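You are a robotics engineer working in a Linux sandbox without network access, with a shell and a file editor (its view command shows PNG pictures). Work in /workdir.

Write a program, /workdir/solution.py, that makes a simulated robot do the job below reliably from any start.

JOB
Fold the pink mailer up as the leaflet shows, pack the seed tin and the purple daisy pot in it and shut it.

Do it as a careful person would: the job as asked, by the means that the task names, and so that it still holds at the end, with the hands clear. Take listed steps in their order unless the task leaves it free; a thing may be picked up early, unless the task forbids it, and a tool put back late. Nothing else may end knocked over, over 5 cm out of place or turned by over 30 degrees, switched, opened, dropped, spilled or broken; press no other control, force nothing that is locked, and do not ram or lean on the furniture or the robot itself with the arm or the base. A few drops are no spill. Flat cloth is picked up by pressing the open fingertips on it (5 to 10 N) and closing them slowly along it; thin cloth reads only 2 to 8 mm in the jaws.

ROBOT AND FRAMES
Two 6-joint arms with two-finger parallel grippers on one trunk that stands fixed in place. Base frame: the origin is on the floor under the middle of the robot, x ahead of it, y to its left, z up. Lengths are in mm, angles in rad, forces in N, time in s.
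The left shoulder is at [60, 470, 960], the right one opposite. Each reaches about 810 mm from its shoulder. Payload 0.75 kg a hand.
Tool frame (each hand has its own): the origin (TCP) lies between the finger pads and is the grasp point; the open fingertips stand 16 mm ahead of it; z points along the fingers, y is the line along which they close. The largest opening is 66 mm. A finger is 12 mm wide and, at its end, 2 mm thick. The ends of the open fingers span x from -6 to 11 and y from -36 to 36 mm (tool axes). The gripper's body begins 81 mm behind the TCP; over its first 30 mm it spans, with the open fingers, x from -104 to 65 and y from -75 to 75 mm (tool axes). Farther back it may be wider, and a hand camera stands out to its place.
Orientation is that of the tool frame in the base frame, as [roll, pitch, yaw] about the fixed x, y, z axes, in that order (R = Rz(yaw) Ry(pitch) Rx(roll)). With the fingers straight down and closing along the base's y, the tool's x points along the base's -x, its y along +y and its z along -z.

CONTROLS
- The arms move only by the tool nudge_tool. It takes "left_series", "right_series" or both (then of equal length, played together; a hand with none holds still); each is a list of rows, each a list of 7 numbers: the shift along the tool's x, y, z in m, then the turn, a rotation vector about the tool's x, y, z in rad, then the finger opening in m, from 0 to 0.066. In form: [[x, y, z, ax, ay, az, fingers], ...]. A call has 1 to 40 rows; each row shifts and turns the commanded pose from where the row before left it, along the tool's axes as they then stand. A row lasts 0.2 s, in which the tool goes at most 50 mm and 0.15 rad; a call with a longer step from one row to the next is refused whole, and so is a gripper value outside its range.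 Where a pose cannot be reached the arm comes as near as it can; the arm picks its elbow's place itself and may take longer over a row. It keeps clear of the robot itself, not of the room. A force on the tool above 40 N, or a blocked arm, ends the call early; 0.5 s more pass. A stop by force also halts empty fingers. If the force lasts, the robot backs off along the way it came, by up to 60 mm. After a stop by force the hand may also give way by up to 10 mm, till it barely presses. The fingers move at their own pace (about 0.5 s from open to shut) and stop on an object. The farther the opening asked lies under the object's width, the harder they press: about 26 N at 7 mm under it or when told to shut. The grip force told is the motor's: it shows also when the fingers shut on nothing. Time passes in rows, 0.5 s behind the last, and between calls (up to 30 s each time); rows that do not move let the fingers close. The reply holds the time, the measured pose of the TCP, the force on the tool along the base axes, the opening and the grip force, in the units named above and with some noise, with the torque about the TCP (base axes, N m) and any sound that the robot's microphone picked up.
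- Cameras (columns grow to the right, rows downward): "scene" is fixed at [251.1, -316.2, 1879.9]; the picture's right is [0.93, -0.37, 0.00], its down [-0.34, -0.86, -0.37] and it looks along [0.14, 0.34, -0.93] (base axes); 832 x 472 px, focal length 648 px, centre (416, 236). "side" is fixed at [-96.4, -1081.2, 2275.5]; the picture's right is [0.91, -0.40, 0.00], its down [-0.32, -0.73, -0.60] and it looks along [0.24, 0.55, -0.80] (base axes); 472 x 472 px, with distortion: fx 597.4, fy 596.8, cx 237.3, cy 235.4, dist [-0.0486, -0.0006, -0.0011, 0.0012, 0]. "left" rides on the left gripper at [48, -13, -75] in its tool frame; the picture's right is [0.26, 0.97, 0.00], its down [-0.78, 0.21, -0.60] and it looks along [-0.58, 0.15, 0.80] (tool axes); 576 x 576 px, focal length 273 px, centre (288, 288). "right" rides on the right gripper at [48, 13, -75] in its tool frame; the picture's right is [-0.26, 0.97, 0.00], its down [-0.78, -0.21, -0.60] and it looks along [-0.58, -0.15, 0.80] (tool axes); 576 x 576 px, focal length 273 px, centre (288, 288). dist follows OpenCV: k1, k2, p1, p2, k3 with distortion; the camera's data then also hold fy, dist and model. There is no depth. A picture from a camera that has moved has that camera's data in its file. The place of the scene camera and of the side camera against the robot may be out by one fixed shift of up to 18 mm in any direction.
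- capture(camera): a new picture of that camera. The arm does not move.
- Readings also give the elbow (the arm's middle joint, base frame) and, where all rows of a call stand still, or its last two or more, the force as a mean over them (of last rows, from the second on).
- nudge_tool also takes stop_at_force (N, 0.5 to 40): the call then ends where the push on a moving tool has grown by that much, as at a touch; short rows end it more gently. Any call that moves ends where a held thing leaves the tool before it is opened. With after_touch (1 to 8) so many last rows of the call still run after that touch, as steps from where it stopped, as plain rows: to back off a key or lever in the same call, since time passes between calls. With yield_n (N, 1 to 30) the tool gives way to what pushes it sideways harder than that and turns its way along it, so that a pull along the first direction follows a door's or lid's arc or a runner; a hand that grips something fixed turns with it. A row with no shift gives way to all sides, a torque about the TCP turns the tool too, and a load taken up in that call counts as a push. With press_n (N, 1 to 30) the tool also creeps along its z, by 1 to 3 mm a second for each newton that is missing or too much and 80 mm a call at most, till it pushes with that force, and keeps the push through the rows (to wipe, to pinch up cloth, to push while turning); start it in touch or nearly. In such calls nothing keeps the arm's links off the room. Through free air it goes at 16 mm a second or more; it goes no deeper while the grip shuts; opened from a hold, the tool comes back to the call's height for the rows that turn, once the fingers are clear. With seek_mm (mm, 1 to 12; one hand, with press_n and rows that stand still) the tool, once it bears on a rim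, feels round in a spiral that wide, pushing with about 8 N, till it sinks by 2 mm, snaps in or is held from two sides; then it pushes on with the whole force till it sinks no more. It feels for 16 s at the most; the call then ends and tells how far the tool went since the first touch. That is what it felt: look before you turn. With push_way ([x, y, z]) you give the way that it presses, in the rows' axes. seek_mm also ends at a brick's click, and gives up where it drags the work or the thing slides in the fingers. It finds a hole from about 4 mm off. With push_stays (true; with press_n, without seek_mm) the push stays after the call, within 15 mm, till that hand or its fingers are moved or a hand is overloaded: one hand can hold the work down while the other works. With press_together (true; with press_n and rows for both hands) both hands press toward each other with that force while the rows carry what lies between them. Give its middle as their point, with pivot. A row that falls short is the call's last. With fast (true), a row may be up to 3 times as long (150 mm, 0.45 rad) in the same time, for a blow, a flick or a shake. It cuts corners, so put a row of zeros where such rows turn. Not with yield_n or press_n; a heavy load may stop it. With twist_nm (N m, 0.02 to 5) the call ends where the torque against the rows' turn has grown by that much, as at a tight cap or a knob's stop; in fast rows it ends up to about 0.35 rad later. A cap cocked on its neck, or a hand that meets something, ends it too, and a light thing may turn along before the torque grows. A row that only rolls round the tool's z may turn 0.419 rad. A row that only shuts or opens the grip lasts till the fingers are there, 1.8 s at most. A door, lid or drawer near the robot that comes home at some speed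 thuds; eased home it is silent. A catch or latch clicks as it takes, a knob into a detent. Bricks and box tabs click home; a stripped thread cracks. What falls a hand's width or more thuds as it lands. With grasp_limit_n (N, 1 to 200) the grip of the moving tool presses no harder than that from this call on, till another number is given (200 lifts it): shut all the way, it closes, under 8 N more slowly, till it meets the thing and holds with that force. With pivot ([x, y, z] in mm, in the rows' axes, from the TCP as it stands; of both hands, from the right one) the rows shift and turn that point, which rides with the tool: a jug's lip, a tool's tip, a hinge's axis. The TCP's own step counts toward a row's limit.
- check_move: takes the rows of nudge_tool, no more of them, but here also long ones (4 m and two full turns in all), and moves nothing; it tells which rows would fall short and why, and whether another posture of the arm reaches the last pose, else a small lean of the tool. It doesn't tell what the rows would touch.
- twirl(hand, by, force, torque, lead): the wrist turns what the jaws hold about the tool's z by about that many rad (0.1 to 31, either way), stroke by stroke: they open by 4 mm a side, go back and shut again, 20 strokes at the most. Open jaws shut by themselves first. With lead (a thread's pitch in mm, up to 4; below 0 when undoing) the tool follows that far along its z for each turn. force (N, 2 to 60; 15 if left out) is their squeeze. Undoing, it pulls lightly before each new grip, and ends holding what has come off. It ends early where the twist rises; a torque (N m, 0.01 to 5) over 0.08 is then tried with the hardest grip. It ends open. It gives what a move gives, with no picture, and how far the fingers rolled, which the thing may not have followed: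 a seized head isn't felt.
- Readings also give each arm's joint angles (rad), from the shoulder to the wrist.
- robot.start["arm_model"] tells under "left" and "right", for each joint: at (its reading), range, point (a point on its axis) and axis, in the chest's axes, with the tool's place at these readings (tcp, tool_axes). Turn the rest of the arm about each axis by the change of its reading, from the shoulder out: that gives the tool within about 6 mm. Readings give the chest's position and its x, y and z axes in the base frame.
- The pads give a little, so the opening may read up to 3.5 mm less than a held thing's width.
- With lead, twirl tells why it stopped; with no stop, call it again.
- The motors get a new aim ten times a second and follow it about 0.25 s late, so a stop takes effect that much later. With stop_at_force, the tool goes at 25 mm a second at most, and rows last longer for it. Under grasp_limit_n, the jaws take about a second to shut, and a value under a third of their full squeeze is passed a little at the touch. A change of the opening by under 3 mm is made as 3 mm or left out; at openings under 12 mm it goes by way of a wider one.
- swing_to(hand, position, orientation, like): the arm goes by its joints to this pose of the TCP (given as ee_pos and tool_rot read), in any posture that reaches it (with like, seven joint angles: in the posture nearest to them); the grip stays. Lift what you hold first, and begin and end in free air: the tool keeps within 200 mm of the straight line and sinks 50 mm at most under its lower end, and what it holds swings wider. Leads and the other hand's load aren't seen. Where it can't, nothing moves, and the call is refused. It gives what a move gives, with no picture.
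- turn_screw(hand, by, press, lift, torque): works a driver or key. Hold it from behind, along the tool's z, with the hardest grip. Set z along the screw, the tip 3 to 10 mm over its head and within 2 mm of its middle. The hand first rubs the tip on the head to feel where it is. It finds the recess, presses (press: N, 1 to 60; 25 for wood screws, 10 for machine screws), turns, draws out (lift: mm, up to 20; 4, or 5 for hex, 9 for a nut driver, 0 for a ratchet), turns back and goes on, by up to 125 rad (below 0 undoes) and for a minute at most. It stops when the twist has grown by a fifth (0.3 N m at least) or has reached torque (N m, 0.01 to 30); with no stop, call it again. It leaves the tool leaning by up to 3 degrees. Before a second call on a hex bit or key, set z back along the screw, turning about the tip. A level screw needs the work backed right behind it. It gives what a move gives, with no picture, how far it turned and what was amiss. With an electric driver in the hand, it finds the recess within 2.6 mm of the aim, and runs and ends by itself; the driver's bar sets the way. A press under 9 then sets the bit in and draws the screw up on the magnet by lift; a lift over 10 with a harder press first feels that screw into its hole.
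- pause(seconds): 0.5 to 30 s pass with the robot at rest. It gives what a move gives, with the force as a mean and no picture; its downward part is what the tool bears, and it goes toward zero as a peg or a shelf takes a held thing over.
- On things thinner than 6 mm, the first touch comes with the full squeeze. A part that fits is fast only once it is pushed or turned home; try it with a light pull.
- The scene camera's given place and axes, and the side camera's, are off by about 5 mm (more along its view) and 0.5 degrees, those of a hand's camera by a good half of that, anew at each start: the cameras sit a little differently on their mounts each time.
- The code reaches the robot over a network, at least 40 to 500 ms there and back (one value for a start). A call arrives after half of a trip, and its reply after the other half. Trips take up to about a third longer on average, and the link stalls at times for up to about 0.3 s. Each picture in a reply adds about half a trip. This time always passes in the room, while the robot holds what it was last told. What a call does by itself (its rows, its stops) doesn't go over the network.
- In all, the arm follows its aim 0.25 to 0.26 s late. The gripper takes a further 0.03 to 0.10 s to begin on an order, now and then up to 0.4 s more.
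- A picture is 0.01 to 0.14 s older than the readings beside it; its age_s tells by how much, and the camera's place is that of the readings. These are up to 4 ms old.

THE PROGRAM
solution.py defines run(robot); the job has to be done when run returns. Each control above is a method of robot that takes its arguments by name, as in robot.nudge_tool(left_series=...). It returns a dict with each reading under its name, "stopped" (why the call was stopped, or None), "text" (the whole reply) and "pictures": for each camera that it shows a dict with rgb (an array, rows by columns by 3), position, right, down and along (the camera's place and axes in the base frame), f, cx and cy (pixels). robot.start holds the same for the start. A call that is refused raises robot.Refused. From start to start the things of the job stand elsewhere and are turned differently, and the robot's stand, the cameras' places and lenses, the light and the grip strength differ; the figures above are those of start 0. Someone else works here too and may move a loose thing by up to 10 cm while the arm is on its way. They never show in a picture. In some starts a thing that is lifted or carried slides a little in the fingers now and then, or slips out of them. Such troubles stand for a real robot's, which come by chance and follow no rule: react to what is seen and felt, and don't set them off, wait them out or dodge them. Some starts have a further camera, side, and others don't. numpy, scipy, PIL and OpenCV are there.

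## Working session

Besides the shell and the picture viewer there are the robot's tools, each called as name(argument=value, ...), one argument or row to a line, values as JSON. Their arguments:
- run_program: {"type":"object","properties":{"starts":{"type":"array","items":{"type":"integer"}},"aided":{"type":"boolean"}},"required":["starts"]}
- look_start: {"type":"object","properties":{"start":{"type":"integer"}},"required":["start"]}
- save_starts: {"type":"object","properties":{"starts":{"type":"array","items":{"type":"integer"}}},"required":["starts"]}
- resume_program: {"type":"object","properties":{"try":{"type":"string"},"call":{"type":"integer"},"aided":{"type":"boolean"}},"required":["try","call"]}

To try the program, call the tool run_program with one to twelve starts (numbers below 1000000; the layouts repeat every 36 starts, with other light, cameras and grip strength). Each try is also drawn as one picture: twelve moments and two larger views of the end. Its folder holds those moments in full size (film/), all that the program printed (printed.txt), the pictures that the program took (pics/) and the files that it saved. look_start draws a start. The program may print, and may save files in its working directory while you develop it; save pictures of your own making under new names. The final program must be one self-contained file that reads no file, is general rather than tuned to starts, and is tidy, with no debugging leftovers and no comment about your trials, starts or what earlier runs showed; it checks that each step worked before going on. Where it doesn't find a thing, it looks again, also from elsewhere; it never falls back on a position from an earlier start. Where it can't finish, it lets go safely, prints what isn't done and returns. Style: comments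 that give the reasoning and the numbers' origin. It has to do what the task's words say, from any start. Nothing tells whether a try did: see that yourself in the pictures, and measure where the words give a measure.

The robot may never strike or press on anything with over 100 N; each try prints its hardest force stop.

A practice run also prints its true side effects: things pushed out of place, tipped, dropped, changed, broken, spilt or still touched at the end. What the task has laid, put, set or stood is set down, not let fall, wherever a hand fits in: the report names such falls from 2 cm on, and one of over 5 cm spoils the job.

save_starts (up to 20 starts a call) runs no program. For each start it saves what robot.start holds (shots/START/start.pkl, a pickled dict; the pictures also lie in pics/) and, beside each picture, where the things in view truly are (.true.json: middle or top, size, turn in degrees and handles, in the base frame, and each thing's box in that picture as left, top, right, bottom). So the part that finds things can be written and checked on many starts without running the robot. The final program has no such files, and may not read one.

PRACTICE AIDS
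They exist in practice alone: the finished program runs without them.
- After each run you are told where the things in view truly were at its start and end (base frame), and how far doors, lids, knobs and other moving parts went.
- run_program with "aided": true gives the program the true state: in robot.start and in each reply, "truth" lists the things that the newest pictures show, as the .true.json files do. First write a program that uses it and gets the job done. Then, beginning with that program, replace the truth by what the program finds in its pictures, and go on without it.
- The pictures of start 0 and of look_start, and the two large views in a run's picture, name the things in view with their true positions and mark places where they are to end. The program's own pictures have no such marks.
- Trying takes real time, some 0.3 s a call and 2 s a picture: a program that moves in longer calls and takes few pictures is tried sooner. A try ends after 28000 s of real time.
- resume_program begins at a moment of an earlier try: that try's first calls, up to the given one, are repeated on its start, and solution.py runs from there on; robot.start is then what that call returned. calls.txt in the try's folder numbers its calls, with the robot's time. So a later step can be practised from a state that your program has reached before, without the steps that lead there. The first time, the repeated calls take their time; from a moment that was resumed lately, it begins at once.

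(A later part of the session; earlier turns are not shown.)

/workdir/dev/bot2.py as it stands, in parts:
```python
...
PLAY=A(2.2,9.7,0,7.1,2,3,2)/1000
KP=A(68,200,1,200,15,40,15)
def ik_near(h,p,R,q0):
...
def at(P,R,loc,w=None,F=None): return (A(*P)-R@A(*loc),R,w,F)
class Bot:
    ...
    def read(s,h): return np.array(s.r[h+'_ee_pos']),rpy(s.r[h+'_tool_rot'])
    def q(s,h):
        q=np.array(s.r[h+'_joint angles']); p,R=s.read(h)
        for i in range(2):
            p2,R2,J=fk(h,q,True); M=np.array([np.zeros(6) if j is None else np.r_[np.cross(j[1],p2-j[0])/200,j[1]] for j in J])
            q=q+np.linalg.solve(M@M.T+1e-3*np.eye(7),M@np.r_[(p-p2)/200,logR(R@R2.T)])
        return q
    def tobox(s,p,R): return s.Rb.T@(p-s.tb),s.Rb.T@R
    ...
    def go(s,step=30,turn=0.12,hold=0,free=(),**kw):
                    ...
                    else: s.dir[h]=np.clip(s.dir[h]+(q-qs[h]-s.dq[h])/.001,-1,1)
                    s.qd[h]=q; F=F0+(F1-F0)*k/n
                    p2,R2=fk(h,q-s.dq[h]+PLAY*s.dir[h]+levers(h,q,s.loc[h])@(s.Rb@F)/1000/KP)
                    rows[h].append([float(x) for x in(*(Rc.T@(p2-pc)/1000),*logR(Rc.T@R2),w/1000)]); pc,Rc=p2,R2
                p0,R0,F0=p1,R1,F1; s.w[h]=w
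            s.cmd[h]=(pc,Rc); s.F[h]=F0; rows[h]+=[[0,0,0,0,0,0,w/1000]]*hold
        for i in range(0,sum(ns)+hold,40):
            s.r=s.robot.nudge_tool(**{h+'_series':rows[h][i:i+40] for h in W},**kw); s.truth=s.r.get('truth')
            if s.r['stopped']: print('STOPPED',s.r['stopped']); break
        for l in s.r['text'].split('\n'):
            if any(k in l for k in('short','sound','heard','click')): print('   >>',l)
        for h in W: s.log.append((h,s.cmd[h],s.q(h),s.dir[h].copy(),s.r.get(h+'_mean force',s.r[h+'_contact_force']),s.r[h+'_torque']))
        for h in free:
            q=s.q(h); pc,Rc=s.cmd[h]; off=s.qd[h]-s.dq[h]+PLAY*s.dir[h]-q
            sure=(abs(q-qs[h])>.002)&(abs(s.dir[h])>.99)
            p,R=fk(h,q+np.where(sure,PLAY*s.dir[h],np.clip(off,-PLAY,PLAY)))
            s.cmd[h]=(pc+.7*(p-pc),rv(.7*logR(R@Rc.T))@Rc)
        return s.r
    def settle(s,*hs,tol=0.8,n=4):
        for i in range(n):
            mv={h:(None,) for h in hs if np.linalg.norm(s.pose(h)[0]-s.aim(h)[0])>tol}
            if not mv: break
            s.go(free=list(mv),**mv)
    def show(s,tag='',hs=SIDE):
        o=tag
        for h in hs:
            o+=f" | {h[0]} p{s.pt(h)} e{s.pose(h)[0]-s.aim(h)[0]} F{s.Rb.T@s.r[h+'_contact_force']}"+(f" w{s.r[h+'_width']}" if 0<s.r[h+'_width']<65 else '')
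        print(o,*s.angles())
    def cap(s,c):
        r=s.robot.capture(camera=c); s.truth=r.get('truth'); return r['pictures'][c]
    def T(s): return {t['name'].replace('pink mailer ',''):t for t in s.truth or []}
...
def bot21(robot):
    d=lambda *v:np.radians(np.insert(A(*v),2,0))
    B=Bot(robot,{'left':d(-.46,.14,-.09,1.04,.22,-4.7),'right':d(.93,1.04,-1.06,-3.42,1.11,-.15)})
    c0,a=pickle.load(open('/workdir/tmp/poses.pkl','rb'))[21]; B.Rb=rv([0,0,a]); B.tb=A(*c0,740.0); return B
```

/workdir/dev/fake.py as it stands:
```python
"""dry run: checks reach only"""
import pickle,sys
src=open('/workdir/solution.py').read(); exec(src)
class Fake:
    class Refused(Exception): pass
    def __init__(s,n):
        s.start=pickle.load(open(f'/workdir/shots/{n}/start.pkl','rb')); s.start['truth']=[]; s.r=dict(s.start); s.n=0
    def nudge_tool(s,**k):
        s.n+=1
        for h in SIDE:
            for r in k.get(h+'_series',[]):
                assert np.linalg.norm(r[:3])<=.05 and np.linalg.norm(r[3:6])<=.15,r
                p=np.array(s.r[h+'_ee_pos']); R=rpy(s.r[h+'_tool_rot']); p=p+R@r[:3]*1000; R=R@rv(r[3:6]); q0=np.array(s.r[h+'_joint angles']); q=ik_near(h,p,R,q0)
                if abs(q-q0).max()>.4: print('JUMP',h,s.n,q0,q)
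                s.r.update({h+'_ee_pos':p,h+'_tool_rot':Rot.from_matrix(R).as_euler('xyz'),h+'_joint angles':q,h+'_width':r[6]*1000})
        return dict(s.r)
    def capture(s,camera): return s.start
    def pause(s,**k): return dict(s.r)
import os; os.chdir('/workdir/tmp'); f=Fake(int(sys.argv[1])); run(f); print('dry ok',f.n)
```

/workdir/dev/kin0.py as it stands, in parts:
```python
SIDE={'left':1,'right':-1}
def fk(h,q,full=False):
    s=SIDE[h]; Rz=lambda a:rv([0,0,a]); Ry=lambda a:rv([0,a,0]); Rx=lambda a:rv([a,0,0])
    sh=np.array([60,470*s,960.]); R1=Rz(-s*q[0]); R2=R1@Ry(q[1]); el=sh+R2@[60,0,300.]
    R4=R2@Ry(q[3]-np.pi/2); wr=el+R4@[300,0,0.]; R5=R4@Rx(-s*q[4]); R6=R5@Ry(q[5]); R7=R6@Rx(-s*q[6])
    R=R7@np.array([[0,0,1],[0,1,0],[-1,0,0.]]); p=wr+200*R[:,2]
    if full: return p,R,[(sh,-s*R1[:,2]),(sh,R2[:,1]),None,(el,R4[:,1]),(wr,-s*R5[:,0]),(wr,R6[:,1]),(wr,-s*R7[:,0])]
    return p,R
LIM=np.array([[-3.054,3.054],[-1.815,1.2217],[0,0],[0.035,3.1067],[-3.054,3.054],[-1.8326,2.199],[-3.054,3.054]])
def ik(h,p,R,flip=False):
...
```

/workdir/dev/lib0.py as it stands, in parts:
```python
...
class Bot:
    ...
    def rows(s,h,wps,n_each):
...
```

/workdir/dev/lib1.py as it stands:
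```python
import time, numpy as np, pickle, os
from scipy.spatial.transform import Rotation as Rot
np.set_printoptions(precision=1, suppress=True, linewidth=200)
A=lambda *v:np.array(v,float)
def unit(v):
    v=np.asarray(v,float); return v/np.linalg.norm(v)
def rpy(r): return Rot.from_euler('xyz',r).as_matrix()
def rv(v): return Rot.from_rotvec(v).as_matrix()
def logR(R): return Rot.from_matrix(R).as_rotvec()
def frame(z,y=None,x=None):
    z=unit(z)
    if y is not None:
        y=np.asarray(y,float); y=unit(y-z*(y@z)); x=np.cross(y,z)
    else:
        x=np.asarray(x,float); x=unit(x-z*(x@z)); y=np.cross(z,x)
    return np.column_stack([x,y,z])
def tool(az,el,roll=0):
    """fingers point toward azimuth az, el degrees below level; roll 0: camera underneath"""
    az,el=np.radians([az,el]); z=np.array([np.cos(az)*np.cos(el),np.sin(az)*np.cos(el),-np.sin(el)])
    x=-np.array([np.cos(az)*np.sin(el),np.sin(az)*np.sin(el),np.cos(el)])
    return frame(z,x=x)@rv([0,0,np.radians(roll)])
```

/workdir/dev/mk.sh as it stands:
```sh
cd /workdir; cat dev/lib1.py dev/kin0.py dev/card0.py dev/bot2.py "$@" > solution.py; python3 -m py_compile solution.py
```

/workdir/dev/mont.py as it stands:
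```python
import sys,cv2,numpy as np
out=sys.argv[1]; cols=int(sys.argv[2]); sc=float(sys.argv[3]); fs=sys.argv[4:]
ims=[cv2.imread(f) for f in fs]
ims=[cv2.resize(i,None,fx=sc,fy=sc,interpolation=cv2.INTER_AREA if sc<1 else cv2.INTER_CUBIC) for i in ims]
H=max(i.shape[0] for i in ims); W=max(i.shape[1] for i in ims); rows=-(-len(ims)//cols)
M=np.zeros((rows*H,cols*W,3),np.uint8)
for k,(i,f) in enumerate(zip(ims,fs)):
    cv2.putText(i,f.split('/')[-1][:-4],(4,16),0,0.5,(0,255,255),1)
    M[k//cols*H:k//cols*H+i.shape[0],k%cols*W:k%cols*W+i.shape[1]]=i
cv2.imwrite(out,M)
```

View /workdir/start0/pics/000_scene.png

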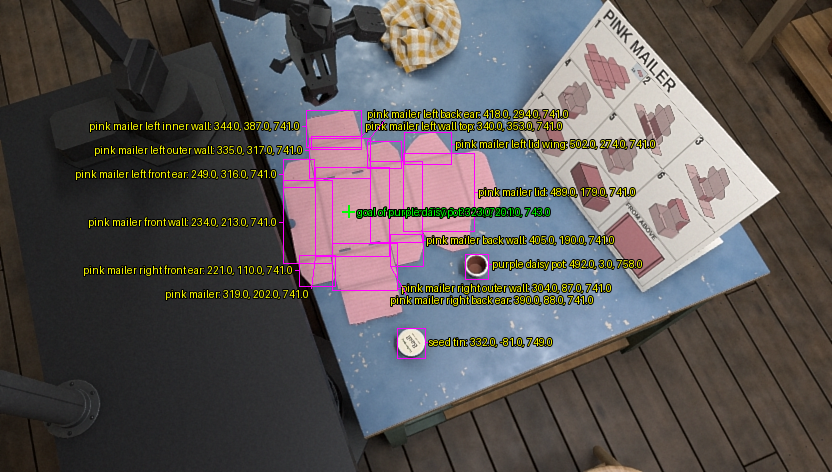

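View /workdir/tmp/leaf0.png

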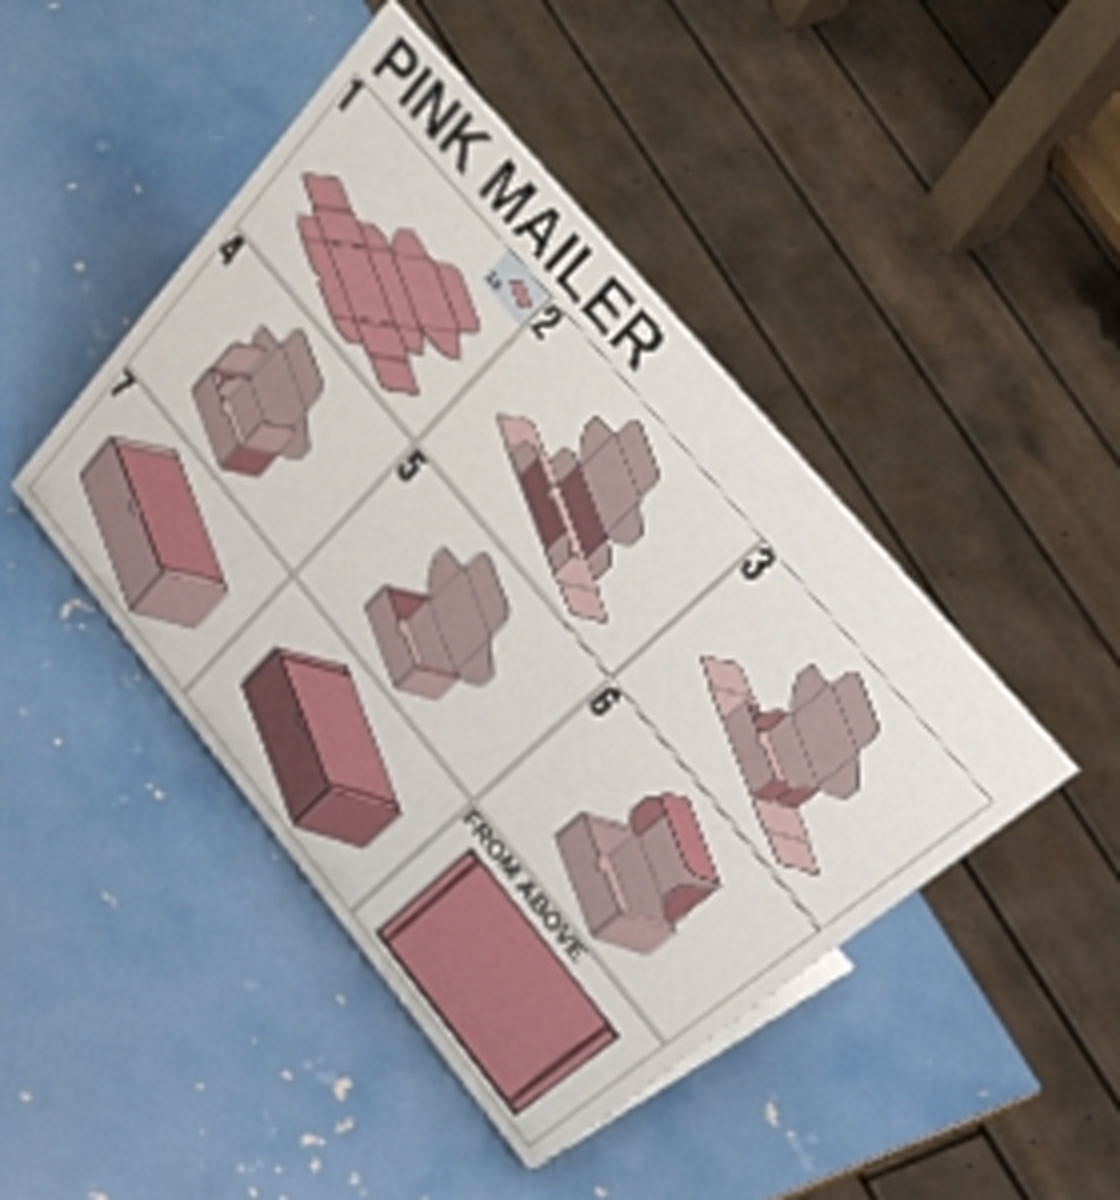

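View /workdir/runs/011_start21/film.png

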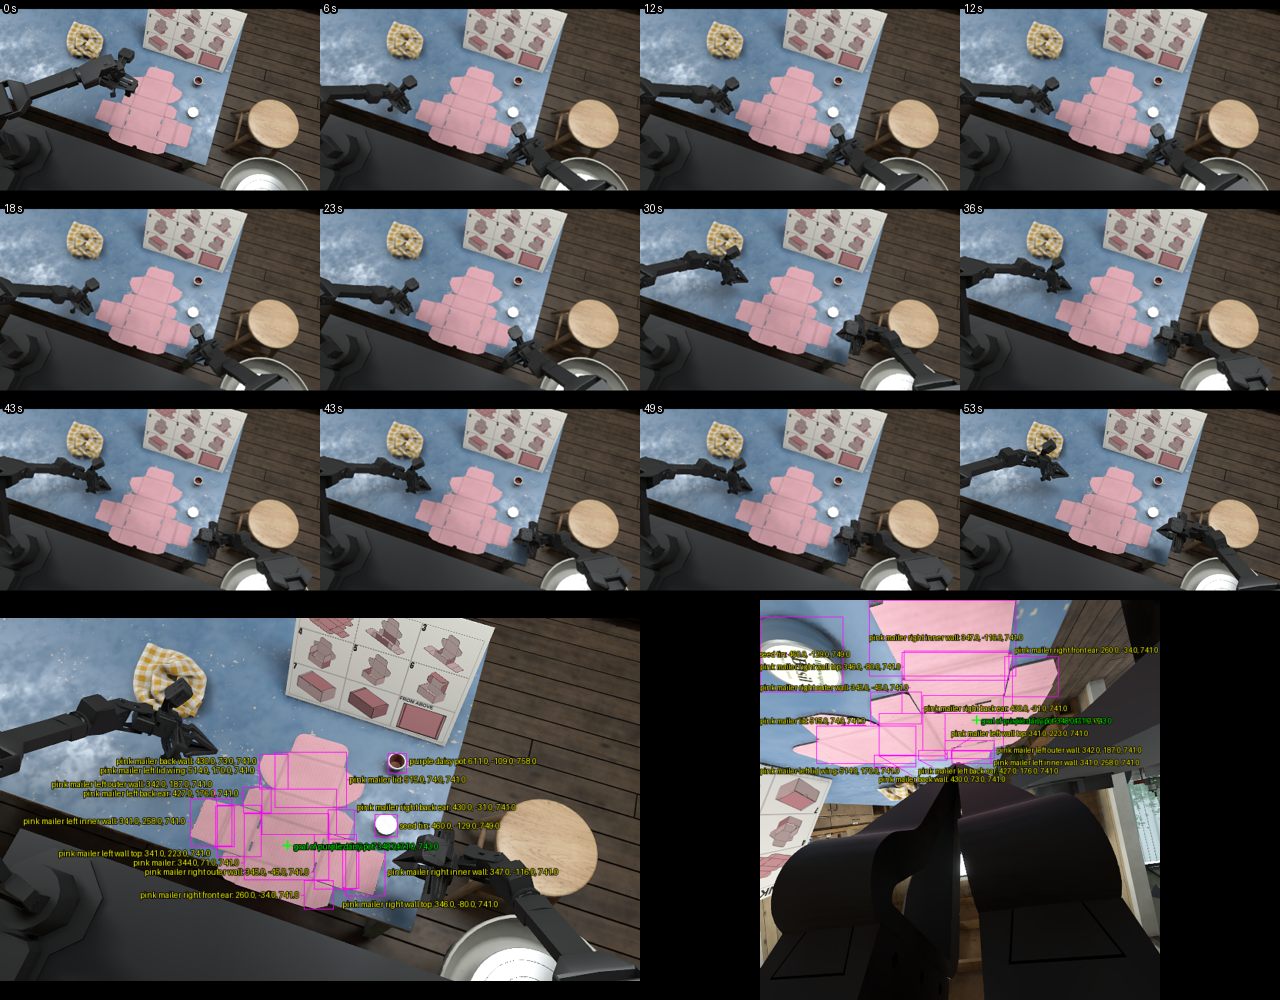

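```bash
cd /workdir; cat dev/e6.py; cat dev/e5.py; cat runs/011_start21/printed.txt; cat tmp/kc.py; cat shots/21/pics/*scene.true.json | head -c 5000
```

```text
def run(robot):
    B=bot21(robot); TIP=(2.5,0,15); out=[]
    try:
        for PL,RL,PR,RR in(((0,270,0),tool(-30,80,0),(-30,-260,0),tool(45,70,0)),((110,200,0),tool(-80,45,-40),(0,-240,0),tool(95,45,0))):
            P={'left':A(*PL),'right':A(*PR)}; R={'left':RL,'right':RR}
            for z in(90,25,6): B.go(**{h:at(P[h]+[0,0,z],R[h],TIP,0) for h in LR},free=LR); B.show(str(z))
            B.go(**{h:at(P[h],R[h],TIP) for h in LR},step=3); B.show('0'); n=len(B.log)
            for F in((0,0,-5),(0,0,-10),(0,0,-20),(6,0,-20),(-6,0,-20),(0,6,-20),(0,-6,-20),(0,0,-25),(0,0,-10)):
                B.go(**{h:(None,None,None,F) for h in LR},hold=3); B.show(str(F))
            out+=B.log[n-2:]
            B.go(**{h:[(None,None,None,(0,0,0)),at(P[h]+[0,0,90],R[h],TIP)] for h in LR},free=LR)
    finally: pickle.dump(out,open('log.pkl','wb'))
def run(robot):
    B=Bot(robot); rng=np.random.default_rng(1); D=[]
    q0={h:B.q(h) for h in SIDE}
    def rec():
        r=B.r; D.append({h:(B.qc[h].copy(),B.q(h),B.qd[h].copy(),r[h+'_contact_force'],r[h+'_torque'],r['time']) for h in SIDE})
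    rec()
    try:
        for (x,y,z,az,el,ro) in [(330,200,900,-60,60,0),(480,170,880,-60,50,40),(300,300,880,-70,75,-60),(330,150,860,-90,45,-90)]:
            B.go(**{h:([x,s*y,z],tool(s*az,el,s*ro),0) for h,s in SIDE.items()}); rec()
            for i in range(8):
                mv={}
                for h,s in SIDE.items():
                    q=ik_near(h,A(x,s*y,z),tool(s*az,el,s*ro),B.qd[h]); dq=rng.choice([-1,1],7)*rng.uniform(.01,.05,7)*[1,1,0,1,2,2,2]; mv[h]=fk(h,q+dq)
                B.go(**mv); rec()
                if i==7:
                    for k in range(3): B.r=robot.pause(seconds=[.5,1,4][k]); rec()
    finally: pickle.dump(D,open('log.pkl','wb'))
90 | l p[  0.1 268.8  89.8] e[ 0.1 -1.1 -0.2] F[ 4.9 -2.9 -1.5] | r p[ -30.9 -266.2   84.3] e[-0.8 -5.8 -5.7] F[-2.8 -3.4  1.5] box[ 0.3 -0.3  1. ] -89.0 0 
25 | l p[ -1.5 271.2  26.8] e[-1.6  1.2  1.8] F[ 0.2 -0.8  2.8] | r p[ -29.3 -260.7   24.6] e[ 0.7 -0.6 -0.4] F[1.2 1.7 2.5] box[ 0.3 -0.3  1. ] -89.0 0 
6 | l p[  2.  269.3   6.5] e[ 2.  -0.6  0.5] F[-3.2  1.4  2.5] | r p[ -29.6 -260.8    6.4] e[ 0.4 -0.7  0.4] F[1.6 1.6 3.8] box[ 0.3 -0.3  1. ] -89.0 0 
0 | l p[  2.3 269.7   1. ] e[ 2.3 -0.2  1. ] F[-5.   4.1 11.6] | r p[ -28.7 -260.3    0.5] e[ 1.2 -0.2  0.5] F[-3.  -4.2  7.5] box[ 0.3 -0.3  1. ] -89.0 0 
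(0, 0, -5) | l p[  2.4 269.7   0.9] e[ 2.4 -0.3  0.9] F[-4.7  4.1 14.1] | r p[ -28.6 -259.7    0.4] e[1.4 0.2 0.4] F[-6.3 -5.9 17.3] box[ 0.3 -0.3  1. ] -89.0 0 
(0, 0, -10) | l p[  2.4 269.7   0.9] e[ 2.4 -0.3  0.9] F[-4.5  3.6 24.5] | r p[ -28.6 -259.7    0.2] e[1.3 0.3 0.2] F[-3.4 -3.8 19.1] box[ 0.3 -0.3  1. ] -89.0 0 
(0, 0, -20) | l p[  2.5 269.6   0.8] e[ 2.5 -0.4  0.8] F[-2.7  3.2 34.9] | r p[ -28.5 -259.6   -0. ] e[ 1.5  0.4 -0. ] F[ 0.   0.4 29. ] box[ 0.3 -0.3  1. ] -89.0 0 
STOPPED stopped in row 4 (left hand): the force on the tool passed its limit at 40 N (the readings are from after the stop); the commanded pose is now the measured one
(6, 0, -20) | l p[  2.8 270.3   1. ] e[2.8 0.2 1. ] F[-0.6  0.1  1.2] w0.2 | r p[ -28.5 -259.9    0.4] e[1.5 0.2 0.4] F[-4.2 -4.5 11.1] box[ 0.3 -0.3  1. ] -89.0 0 
(-6, 0, -20) | l p[ -4.5 270.4   1.1] e[-4.1  0.3  1.1] F[11.9 -0.4 11.3] w0.7 | r p[ -32.6 -260.3    0.4] e[-2.5 -0.1  0.5] F[9.5 1.4 8.8] box[ 0.3 -0.3  1. ] -89.0 0 
(0, 6, -20) | l p[ -5.3 271.    0.8] e[-4.9  0.9  0.8] F[ 4.3 -7.7 11.2] | r p[ -41.  -247.1    1.7] e[-11.1  12.8   1.7] F[-0.4 -0.6  2.3] box[ 0.3 -0.3  1. ] -89.0 0 
(0, -6, -20) | l p[ -5.1 270.8   0.8] e[-4.6  0.8  0.8] F[-2.9  9.8 16.7] | r p[ -41.2 -256.3    0.1] e[-10.9   3.9   0.2] F[0.7 8.3 7.3] box[ 0.3 -0.3  1. ] -89.0 0 
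(0, 0, -25) | l p[ -5.1 270.9   0.7] e[-4.7  0.8  0.7] F[-2.2  2.5 18.5] | r p[ -41.3 -256.3    0.1] e[-11.    3.9   0.2] F[-2.1 -0.5 14.5] box[ 0.3 -0.3  1. ] -89.0 0 
(0, 0, -10) | l p[ -5.2 270.9   0.9] e[-4.8  0.8  0.9] F[-1.3  2.   3.5] | r p[ -35.8 -253.9    2.5] e[-5.8  6.1  2.5] F[-1.8 -2.3 -0.7] box[ 0.3 -0.3  1. ] -89.0 0 
90 | l p[109.9 198.2  92.5] e[-0.1 -1.8  2.6] F[-4.7  0.9  2.2] | r p[  -1.2 -235.7   97.8] e[-1.3  4.2  7.7] F[-4.1 -0.8  1.5] box[ 0.3 -0.3  1. ] -89.0 0 
25 | l p[111.8 198.2  25.5] e[ 1.9 -1.7  0.5] F[-4.3  1.1  3. ] | r p[  -1.2 -236.7   31.6] e[-1.2  3.2  6.5] F[-4.5 -2.   2.3] box[ 0.3 -0.3  1. ] -89.0 0 
6 | l p[110.1 199.4   6.8] e[ 0.1 -0.6  0.8] F[-3.8  0.4  3.2] | r p[   1.  -237.6    8.2] e[1.  2.5 2.2] F[-3.2 -2.6  4.6] box[ 0.3 -0.3  1. ] -89.0 0 
0 | l p[110.5 199.8   4.3] e[ 0.4 -0.2  4.3] F[-5.8  3.6  8.7] | r p[   0.2 -238.3    2.8] e[0.2 1.7 2.7] F[-8.8 -6.4 14.5] box[ 0.3 -0.3  1. ] -89.0 0 
(0, 0, -5) | l p[111.  200.1   3.8] e[0.9 0.  3.9] F[-7.4  3.6 17.9] | r p[   0.5 -238.2    2.6] e[0.5 1.7 2.5] F[-8.2 -3.9 21.2] box[ 0.3 -0.3  1. ] -89.0 0 
(0, 0, -10) | l p[111.4 200.    3.4] e[ 1.3 -0.1  3.4] F[-3.   0.2 23.9] | r p[   0.7 -238.2    2.4] e[0.6 1.8 2.4] F[-9.4 -5.7 33.8] box[ 0.3 -0.3  1. ] -89.0 0 
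STOPPED stopped in row 3 (right hand): the force on the tool passed its limit at 54 N (the readings are from after the stop); the commanded pose is now the measured one
(0, 0, -20) | l p[110.4 199.7   4.2] e[ 0.5 -0.4  4.3] F[-2.8  2.   4.8] | r p[   0.1 -238.1    3. ] e[0.1 1.9 3. ] F[-1.9 -0.9  1. ] box[ 0.3 -0.3  1. ] -89.0 0 
(6, 0, -20) | l p[124.5 206.8   6. ] e[13.8  6.8  6. ] F[-0.1  1.3 -1.2] | r p[  14.8 -244.1    3.7] e[14.1 -4.2  3.6] F[-1.6 -0.5 -1.9] box[ 0.3 -0.3  1. ] -89.0 0 
(-6, 0, -20) | l p[107.1 201.8   4.4] e[-2.7  1.7  4.6] F[9.  0.8 3.6] w0.2 | r p[  -8.1 -236.4    2.8] e[-7.8  3.6  2.8] F[5.9 2.7 2.5] box[ 0.3 -0.3  1. ] -89.0 0 
(0, 6, -20) | l p[108.3 202.5   3.7] e[-1.7  2.3  3.8] F[-5.3 -1.3 11.9] | r p[  -6.  -227.6    6.9] e[-5.8 12.1  6.7] F[-2.4 -1.4  1.8] box[ 0.3 -0.3  1. ] -89.0 0 
(0, -6, -20) | l p[101.9 184.5   6.6] e[ -7.8 -15.5   6.6] F[-3.1  0.5 -1.2] | r p[   3.  -239.4    2.7] e[2.9 0.7 2.7] F[-0.3  4.3  5.5] box[ 0.3 -0.3  1. ] -89.0 0 
(0, 0, -25) | l p[105.6 193.6   4.1] e[-4.3 -6.6  4.2] F[-2.2 -3.9  7.3] | r p[   3.3 -239.2    2.7] e[3.1 0.8 2.7] F[ 1.8 -1.1  9.5] w0.2 box[ 0.3 -0.3  1. ] -89.0 0 
(0, 0, -10) | l p[115.2 195.7  11. ] e[ 5.  -4.1 10.8] F[-0.1  0.4 -4.6] | r p[   3.4 -233.5    9.7] e[3.4 6.1 9.4] F[-1.  -1.1 -4.9] box[ 0.3 -0.3  1. ] -89.0 0 
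exec(open('dev/lib0.py').read()); exec(open('dev/card0.py').read()); exec(open('dev/kin0.py').read())
from scipy.optimize import least_squares
np.set_printoptions(precision=2)
data=pickle.load(open('runs/005_start21/cal.pkl','rb')); cams=pickle.load(open('tmp/cams21.pkl','rb'))
poses=pickle.load(open('tmp/poses.pkl','rb')); c0,a=poses[21]; Rb=rv([0,0,a]); tb=np.array([*c0,740.1])
JJ=[0,1,3,4,5,6]
for h in SIDE:
    D=[]
    for (hh,r,pic),(R2,c2) in zip(data,cams):
        if hh!=h: continue
        R,c=cam_of(pic); p=np.array(r[h+'_ee_pos']); Q=rpy(r[h+'_tool_rot']); q=np.array(r[h+'_joint angles'])
        _,_,J=fk(h,q,True); el=J[3][0]; wr=J[4][0]; sh=J[0][0]
        ms=[((sh+el)/2,.8,1),((el+wr)/2,.7,3),(wr+90*Q[:,2],1.0,6)]
        tau=np.array([sum(m*9.81*np.cross((x-J[j][0])/1000,[0,0,-1])@J[j][1] for x,m,last in ms if last>=j) for j in JJ])
        D.append((p,Q,Q.T@R,Q.T@(c-p),Rb@R2,Rb@c2+tb,[J[j] for j in JJ],tau,q[JJ]))
    print(h,'mount',np.mean([d[3] for d in D],0),np.std([d[3] for d in D],0))
    for mode in range(4):
        def fun(x):
            o=[]
            for p,Q,Rm,cm,Rt,ct,J,tau,q in D:
                dq=x[:6]*.01+(x[12:18]*.01*tau if mode in(1,3) else 0)+(x[18:24]*.01*(q-D[0][-1]) if mode>=2 else 0)
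                p2,Q2=p,Q
                for (pt,ax),d in list(zip(J,dq))[::-1]: A=rv(ax*d); p2=pt+A@(p2-pt); Q2=A@Q2
                R=Q2@rv(x[6:9]*.01)@Rm; c=p2+Q2@(cm+x[9:12]); dR=logR(Rt@R.T)
                tip=p2; tip_t=ct+Rt@R.T@(p2-c)
                o.append(np.r_[tip_t-tip,np.degrees(dR)*3])
            return np.r_[np.ravel(o),x[:6]*.1,x[6:9]*1,x[9:12]*.2,x[12:]*.3]
        x=least_squares(fun,np.zeros(24)).x; r=fun(x)[:-24].reshape(-1,6)
        print(mode,'rms',np.sqrt((r**2).mean(0))/[1,1,1,3,3,3],'dq deg',np.degrees(x[:6]*.01),'mount',np.degrees(x[6:9]*.01),x[9:12],'flex',np.degrees(x[12:18]*.01),'scale%',x[18:])
        if mode==0: print(r[:,:3].T)
{"time_s": 0.0, "things": [{"name": "pink mailer", "centre": [344.0, 71.0, 741.0], "size": [166.0, 108.0, 3.0], "yaw": -89.0, "tilt": 0, "foot_top_z": [740.0, 743.0], "box": [317, 254, 427, 340]}, {"name": "seed tin", "centre": [460.0, -129.0, 749.0], "size": [50.0, 50.0, 18.0], "yaw": 55.0, "tilt": 0, "foot_top_z": [740.0, 758.0], "box": [487, 255, 516, 284]}, {"name": "pink mailer inside", "top": [348.0, 71.0, 743.0], "size": [122.0, 81.0], "yaw": -89.0}, {"name": "purple daisy pot", "centre": [611.0, -109.0, 758.0], "size": [42.0, 41.0, 36.0], "yaw": -142.0, "tilt": 0, "foot_top_z": [740.0, 776.0], "box": [504, 176, 528, 201]}, {"name": "pink mailer left back ear", "centre": [427.0, 176.0, 741.0], "handles": [[423.0, 195.0, 741.0]], "moves": "turns", "axis": [1.0, 0.02, 0.0], "pivot": [430.0, 153.0, 741.0], "now": 0.0, "shut_open": [90.0, 0.0], "box": [316, 220, 352, 253]}, {"name": "pink mailer left outer wall", "centre": [342.0, 187.0, 741.0], "moves": "turns", "axis": [1.0, 0.02, 0.0], "pivot": [342.0, 155.0, 741.0], "now": -0.0, "shut_open": [90.0, 0.0], "box": [282, 243, 339, 310]}, {"name": "pink mailer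 left wall top", "centre": [341.0, 223.0, 741.0], "moves": "turns", "axis": [1.0, 0.02, 0.0], "pivot": [341.0, 220.0, 741.0], "now": 0.0, "shut_open": [90.0, 0.0], "box": [280, 244, 304, 297]}, {"name": "pink mailer back wall", "centre": [430.0, 73.0, 741.0], "moves": "turns", "axis": [0.02, -1.0, 0.0], "pivot": [398.0, 72.0, 741.0], "now": -0.0, "shut_open": [90.0, 0.0], "box": [340, 222, 437, 281]}, {"name": "pink mailer left inner wall", "centre": [341.0, 258.0, 741.0], "handles": [[340.0, 283.0, 741.0]], "moves": "turns", "axis": [1.0, 0.02, 0.0], "pivot": [341.0, 226.0, 741.0], "now": 0.0, "shut_open": [90.0, 0.0], "box": [247, 235, 301, 296]}, {"name": "pink mailer left front ear", "centre": [257.0, 174.0, 741.0], "handles": [[261.0, 192.0, 741.0]], "moves": "turns", "axis": [1.0, 0.02, 0.0], "pivot": [255.0, 150.0, 741.0], "now": -0.0, "shut_open": [90.0, 0.0], "box": [282, 304, 318, 345]}, {"name": "pink mailer left lid wing", "centre": [514.0, 170.0, 741.0], "handles": [[524.0, 194.0, 741.0]], "moves": "turns", "axis": [1.0, 0.02, 0.0], "pivot": [512.0, 146.0, 741.0], "now": 0.0, "shut_open": [90.0, 0.0], "box": [339, 177, 374, 222]}, {"name": "pink mailer front wall", "centre": [258.0, 70.0, 741.0], "moves": "turns", "axis": [-0.02, 1.0, 0.0], "pivot": [290.0, 71.0, 741.0], "now": -0.0, "shut_open": [90.0, 0.0], "box": [305, 311, 407, 375]}, {"name": "pink mailer lid", "centre": [515.0, 74.0, 741.0], "moves": "turns", "axis": [0.02, -1.0, 0.0], "pivot": [463.0, 73.0, 741.0], "now": -0.0, "shut_open": [90.0, 0.0], "box": [357, 174, 450, 246]}, {"name": "pink mailer right back ear", "centre": [430.0, -31.0, 741.0], "handles": [[427.0, -49.0, 741.0]], "moves": "turns", "axis": [-1.0, -0.02, 0.0], "pivot": [432.0, -7.0, 741.0], "now": 0.0, "shut_open": [90.0, 0.0],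 "box": [426, 249, 460, 287]}, {"name": "pink mailer right outer wall", "centre": [345.0, -45.0, 741.0], "moves": "turns", "axis": [-1.0, -0.02, 0.0], "pivot": [345.0, -12.0, 741.0], "now": -0.0, "shut_open": [90.0, 0.0], "box": [408, 281, 463, 352]}, {"name": "pink mailer right lid wing", "centre": [517.0, -22.0, 741.0], "handles": [[527.0, -46.0, 741.0]], "moves": "turns", "axis": [-1.0, -0.02, 0.0], "pivot": [515.0, 2.0, 741.0], "now": 0.0, "shut_open": [90.0, 0.0], "box": [433, 199, 474, 246]}]}
```

```bash
cd /workdir; python3 - <<'E'
s=open('dev/bot2.py').read()
s=s.replace("KP=A(68,200,1,200,15,40,15)","KP=A(68,330,1,290,30,70,20)")
s=s.replace("""            if s.r['stopped']: print('STOPPED',s.r['stopped']); break
""","""            if s.r['stopped']:
                print('STOPPED',s.r['stopped'])
                if 'measured one' in s.r['stopped']:
                    for h in SIDE: s.cmd[h]=s.read(h); s.qd[h]=s.q(h)+s.dq[h]; s.dir[h]=np.zeros(7); s.F[h]=np.zeros(3)
                return s.r
""")
open('dev/bot2.py','w').write(s)
E
cat > dev/e7.py <<'E'
def run(robot):
    B=bot21(robot); TIP=(2.5,0,15)
    RR=tool(95,50,0); PR=A(25,-60,0); RL=tool(-55,40,-80)
    B.go(left=at((-135,60,90),RL,TIP,0),right=at(PR+[0,0,90],RR,TIP,0),free=LR); B.show('a')
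    B.go(left=at((-135,60,30),RL,TIP,0),right=at(PR+[0,0,25],RR,TIP,0),free=LR); B.show('a')
    B.go(left=at((-132,55,-8),RL,TIP,0),right=at(PR+[0,0,7],RR,TIP,0),free=LR); B.show('b')
    B.go(right=[at(PR+[0,0,4],RR,TIP),(None,None,None,(0,0,-10))],step=3); B.show('hold')
    B.go(left=at((-113,45,-8),RL,TIP)); B.show('under'); B.cap('left')
    def P(a,r=56): a=np.radians(a); return at((-54-r*np.cos(a)-3*np.sin(a),45,r*np.sin(a)-3*np.cos(a)),RL,TIP)
    B.go(left=at((-113,45,5),RL,TIP),step=5); B.show('lift')
    cur=10
    for tgt,back in((30,10),(60,10),(90,20),(120,40),(150,50),(165,50)):
        B.go(left=[P(a) for a in np.arange(cur,tgt+1,10)]+[P(tgt)],step=10); B.show(f'to {tgt}',['left'])
        for a in np.linspace(tgt,back,4)[1:]:
            B.go(left=[P(x) for x in np.linspace(a+(tgt-back)/3,a,3)],step=10); B.show(f'  back {a:.0f}',['left'])
        cur=back
    for k in range(3):
        B.r=robot.pause(seconds=5); B.truth=B.r['truth']; B.show('wait',['left'])
E
sh dev/mk.sh dev/e7.py; python3 dev/fake.py 21 | tail -3
```

```text
Traceback (most recent call last):
  File "/workdir/dev/fake.py", line 19, in <module>
    import os; os.chdir('/workdir/tmp'); f=Fake(int(sys.argv[1])); run(f); print('dry ok',f.n)
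                                                                   ~~~^^^
  File "<string>", line 223, in run
  File "<string>", line 176, in go
RuntimeError: unreachable left [-139.4   70.6  100. ] [ 1.1  0.   0.   2.5 -2.4  0.1  3.8]
```

```bash
cd /workdir; cat > tmp/t.py <<'E'
exec(open('dev/lib1.py').read()+open('dev/kin0.py').read())
np.set_printoptions(precision=2)
for az,el,ro in((-55,40,-80),(-55,60,-60),(-40,60,-30),(-30,55,0),(-30,45,-40),(-20,45,-90),(-45,65,-45)):
    print(az,el,ro)
    for P in((209,131,830),(225,116,732),(290,116,800),(340,116,760)):
        R=tool(az,el,ro); print('   ',ik('left',A(*P)-15*R[:,2],R))
E
python3 tmp/t.py
```

```text
-55 40 -80
    [ 1.31  0.15  0.    2.63 -2.6   0.54 -1.99]
    [ 1.26  0.62  0.    2.5  -2.84  0.85 -1.76]
    [ 1.02  0.35  0.    2.46 -3.06  0.54 -1.78]
    [ 0.87  0.54  0.    2.33  3.02  0.6  -1.7 ]
-55 60 -60
    [ 1.24  0.08  0.    2.41 -0.76  0.2   2.03]
    [ 1.2   0.46  0.    2.35 -2.55  0.21 -2.47]
    [ 1.01  0.28  0.    2.24 -0.25  0.09  1.33]
    [0.88 0.46 0.   2.13 0.94 0.05 0.04]
-40 60 -30
    [ 1.33  0.11  0.    2.36 -0.93  0.38  1.98]
    [ 1.29  0.48  0.    2.3  -1.86  0.29  2.93]
    [ 1.09  0.3   0.    2.22 -0.96  0.24  1.82]
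    [ 0.96  0.47  0.    2.12 -1.23  0.14  1.98]
-30 55 0
    [ 1.42  0.15  0.    2.36 -1.16  0.51  1.9 ]
    [ 1.37  0.51  0.    2.29 -1.78  0.46  2.55]
    [ 1.17  0.32  0.    2.24 -1.36  0.36  1.91]
    [ 1.04  0.48  0.    2.15 -1.69  0.29  2.13]
-30 45 -40
    [ 1.5   0.19  0.    2.44 -1.56  0.63  3.07]
    [ 1.45  0.58  0.    2.34 -2.    0.67 -2.72]
    [ 1.23  0.36  0.    2.32 -1.91  0.51 -3.08]
    [ 1.08  0.52  0.    2.23 -2.23  0.49 -2.88]
-20 45 -90
    [ 1.55  0.24  0.    2.35 -1.34  0.74 -2.38]
    [ 1.5   0.61  0.    2.26 -1.7   0.71 -1.97]
    [ 1.29  0.39  0.    2.25 -1.61  0.61 -2.32]
    [ 1.14  0.55  0.    2.17 -1.87  0.56 -2.17]
-45 65 -45
    [ 1.27  0.11  0.    2.32 -0.57  0.38  1.77]
    [ 1.24  0.46  0.    2.27 -1.5   0.19  2.7 ]
    [ 1.05  0.3   0.    2.17 -0.42  0.28  1.43]
    [ 0.93  0.47  0.    2.06 -0.33  0.19  1.24]
```

```bash
cd /workdir; python3 - <<'E'
s=open('dev/bot2.py').read()
s=s.replace("""    def settle(s,""","""    def jgo(s,**kw):
        W={}
        for h,(p,R,w,_) in kw.items():
            c=[ik(h,s.tb+s.Rb@p,s.Rb@R,f) for f in(0,1)]; c=[q for q in c if ((q>=LIM[:,0])&(q<=LIM[:,1])).all()]
            W[h]=(min(c,key=lambda q:np.maximum(abs(q[[4,6]])-1.5,0).sum()*3+abs(q-s.qd[h]).sum()*.2),w)
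        n=max(int(np.ceil(abs((q-s.qd[h])*[1.5,1.5,1,1.5,1,1,1]).max()/.07)) for h,(q,w) in W.items())
        return s.go(free=list(W),step=50,turn=.15,**{h:[(*s.tobox(*fk(h,s.qd[h]+(q-s.qd[h])*k/n)),w) for k in range(1,n+1)] for h,(q,w) in W.items()})
    def settle(s,""")
open('dev/bot2.py','w').write(s)
s=open('dev/e7.py').read()
s=s.replace("B.go(left=at((-135,60,90),RL,TIP,0),right=at(PR+[0,0,90],RR,TIP,0),free=LR)","B.jgo(left=at((-125,60,110),RL,TIP,0),right=at(PR+[0,0,90],RR,TIP,0))")
open('dev/e7.py','w').write(s)
E
sh dev/mk.sh dev/e7.py; python3 dev/fake.py 21 | tail -3
```

```text
wait | l p[-95.   50.   37.7] e[-2.6  4.8 -3.1] F[-0.2  0.2  0.3] None 
wait | l p[-95.   50.   37.7] e[-2.6  4.8 -3.1] F[-0.2  0.2  0.3] None 
dry ok 30
```

run_program(
  starts=[21],
  aided=true,
)

```text
start 21: the program crashed; ended at 9 s after 3 calls; force stops 0; side effects: none; picture: runs/012_start21/film.png
truly, at the start (base frame, mm): pink mailer middle [344.0, 71.0, 741.0], turned -89.0 degrees; seed tin middle [460.0, -129.0, 749.0], turned 55.0 degrees; pink mailer inside top [348.0, 71.0, 743.0], turned -89.0 degrees; purple daisy pot middle [611.0, -109.0, 758.0], turned -142.0 degrees; pink mailer left back ear middle [427.0, 176.0, 741.0], turned to 0.0 degrees (shut 90.0, open 0.0); pink mailer left outer wall middle [342.0, 187.0, 741.0], turned to -0.0 degrees (shut 90.0, open 0.0); pink mailer left wall top middle [341.0, 223.0, 741.0], turned to 0.0 degrees (shut 90.0, open 0.0); pink mailer back wall middle [430.0, 73.0, 741.0], turned to -0.0 degrees (shut 90.0, open 0.0); pink mailer left inner wall middle [341.0, 258.0, 741.0], turned to 0.0 degrees (shut 90.0, open 0.0); pink mailer left front ear middle [257.0, 174.0, 741.0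], turned to -0.0 degrees (shut 90.0, open 0.0); pink mailer left lid wing middle [514.0, 170.0, 741.0], turned to 0.0 degrees (shut 90.0, open 0.0); pink mailer front wall middle [258.0, 70.0, 741.0], turned to -0.0 degrees (shut 90.0, open 0.0); pink mailer lid middle [515.0, 74.0, 741.0], turned to -0.0 degrees (shut 90.0, open 0.0); pink mailer right back ear middle [430.0, -31.0, 741.0], turned to 0.0 degrees (shut 90.0, open 0.0); pink mailer right outer wall middle [345.0, -45.0, 741.0], turned to -0.0 degrees (shut 90.0, open 0.0); pink mailer right lid wing middle [517.0, -22.0, 741.0], turned to 0.0 degrees (shut 90.0, open 0.0)
truly, at the end (base frame, mm): pink mailer middle [344.0, 71.0, 741.0], turned -89.0 degrees; seed tin middle [460.0, -129.0, 749.0], turned 55.0 degrees; pink mailer inside top [348.0, 71.0, 743.0], turned -89.0 degrees; purple daisy pot middle [611.0, -109.0, 758.0], turned -142.0 degrees; pink mailer right outer wall middle [345.0, -45.0, 741.0], turned to -0.0 degrees (shut 90.0, open 0.0); pink mailer right back ear middle [430.0, -31.0, 741.0], turned to 0.0 degrees (shut 90.0, open 0.0); pink mailer right wall top middle [346.0, -80.0, 741.0], turned to 0.0 degrees (shut 90.0, open 0.0); pink mailer back wall middle [430.0, 73.0, 741.0], turned to -0.0 degrees (shut 90.0, open 0.0); pink mailer left front ear middle [257.0, 174.0, 741.0], turned to -0.0 degrees (shut 90.0, open 0.0); pink mailer front wall middle [258.0, 70.0, 741.0], turned to -0.0 degrees (shut 90.0, open 0.0); pink mailer right front ear middle [260.0, -34.0, 741.0], turned to -0.0 degrees (shut 90.0, open 0.0); pink mailer right inner wall middle [347.0, -116.0, 741.0], turned to 0.0 degrees (shut 90.0, open 0.0); pink mailer right lid wing middle [517.0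, -22.0, 741.0], turned to 0.0 degrees (shut 90.0, open 0.0); pink mailer left outer wall middle [342.0, 187.0, 741.0], turned to -0.0 degrees (shut 90.0, open 0.0); pink mailer lid middle [515.0, 74.0, 741.0], turned to -0.0 degrees (shut 90.0, open 0.0); pink mailer left wall top middle [341.0, 223.0, 741.0], turned to 0.0 degrees (shut 90.0, open 0.0)
truly, parts that move: pink mailer left back ear turns from 90 (shut) to 0 (open) degrees: 0 at the start, 0 to 0 on the way, 0 at the end; pink mailer left outer wall turns from 90 (shut) to 0 (open) degrees: -0 at the start, -0 to -0 on the way, -0 at the end; pink mailer left wall top turns from 90 (shut) to 0 (open) degrees: 0 at the start, 0 to 0 on the way, 0 at the end; pink mailer back wall turns from 90 (shut) to 0 (open) degrees: -0 at the start, -0 to -0 on the way, -0 at the end; pink mailer left inner wall turns from 90 (shut) to 0 (open) degrees: 0 at the start, 0 to 0 on the way, 0 at the end; pink mailer left front ear turns from 90 (shut) to 0 (open) degrees: -0 at the start, -0 to -0 on the way, -0 at the end; pink mailer left lid wing turns from 90 (shut) to 0 (open) degrees: 0 at the start, 0 to 0 on the way, 0 at the end; pink mailer front wall turns from 90 (shut) to 0 (open) degrees: -0 at the start, -0 to -0 on the way, -0 at the end
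a | l p[-121.1   60.8  109.9] e[ 3.8  0.8 -0.1] F[ 1.6 -4.7 -3.2] | r p[ 23.2 -66.1  79.2] e[ -1.8  -5.7 -10.6] F[-2.2 -2.9  2.3] box[ 0.3 -0.3  1. ] -89.0 0 
   >> left hand out of reach, approached as far as the arm can: row 1 (row 1: the arm would meet the robot's body; short by 14.0 mm and 0.0 rad)
a | l p[-127.2   59.1   98.6] e[ 7.7 -0.8 68.4] F[-0.2 -1.2  3.3] | r p[ 22.8 -62.6  63.7] e[-2.1 -2.4 38.8] F[-5.1 -4.1  2.2] box[ 0.3 -0.3  1. ] -89.0 0 
Traceback (most recent call last):
  File "solution.py", line 232, in run
    B.go(left=at((-132,55,-8),RL,TIP,0),right=at(PR+[0,0,7],RR,TIP,0),free=LR); B.show('b')
    ~~~~^^^^^^^^^^^^^^^^^^^^^^^^^^^^^^^^^^^^^^^^^^^^^^^^^^^^^^^^^^^^^^^^^^^^^^
  File "solution.py", line 185, in go
    s.r=s.robot.nudge_tool(**{h+'_series':rows[h][i:i+40] for h in W},**kw); s.truth=s.r.get('truth')
        ~~~~~~~~~~~~~~~~~~^^^^^^^^^^^^^^^^^^^^^^^^^^^^^^^^^^^^^^^^^^^^^^^^^
Refused: row 1 steps farther than a row can; nothing moved
```

```bash
cd /workdir; ls runs/012_start21/film; python3 dev/mont.py tmp/a.png 2 0.8 runs/012_start21/film/*11* shots/21/pics/*side.png; cat runs/012_start21/calls.txt | cut -c1-300
```

```text
00_0s.png
01_0s.png
02_0s.png
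03_8s.png
04_8s.png
05_8s.png
06_8s.png
07_8s.png
08_8s.png
09_9s.png
10_9s.png
11_9s.png
1 7.6 s nudge_tool
2 8.7 s nudge_tool
```

View /workdir/tmp/a.png

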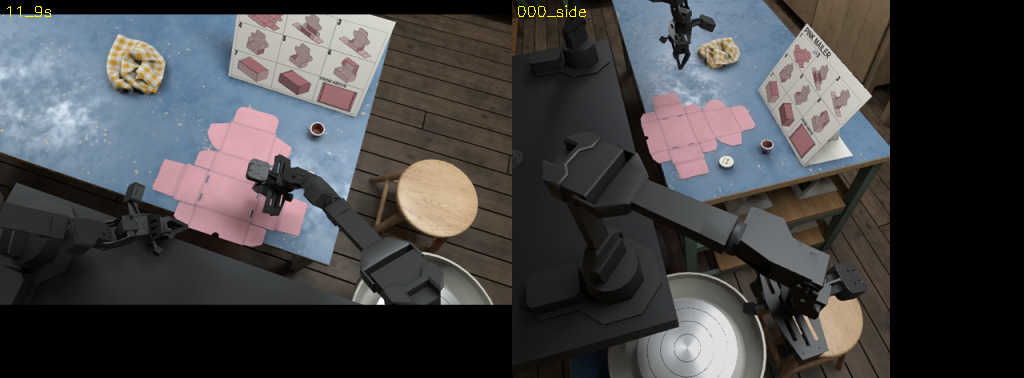

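```bash
cd /workdir; cat > dev/e8.py <<'E'
import re
def run(robot):
    B=bot21(robot); B.Rb=np.eye(3); B.tb=np.zeros(3); B.dq={h:np.zeros(7) for h in SIDE}
    def chk(h,wps):
        pc,Rc=B.cmd[h]; rows=[]
        for p,R in wps: rows.append([float(x) for x in(*(Rc.T@(A(*p)-pc)/1000),*logR(Rc.T@R),B.w[h]/1000)]); pc,Rc=A(*p),R
        return robot.check_move(**{h+'_series':rows})
    B.jgo(left=(A(320,200,1000),tool(0,90,0),0,None))
    r=chk('left',[((300,200,z),tool(0,90,0)) for z in(900,800)]+[((x,200,800),tool(0,90,0)) for x in(250,200,150,100)]); print(r)
    r=chk('left',[((100,200,z),tool(0,90,0)) for z in(1000,900,850,800)]); print(r)
    B.jgo(right=(A(350,-100,900),tool(0,90,0),0,None))
    r=chk('left',[((350,200,900),tool(0,90,0)),((350,-100,900),tool(0,90,0))]); print(r)
E
sh dev/mk.sh dev/e8.py
```

```text
(no output)
```

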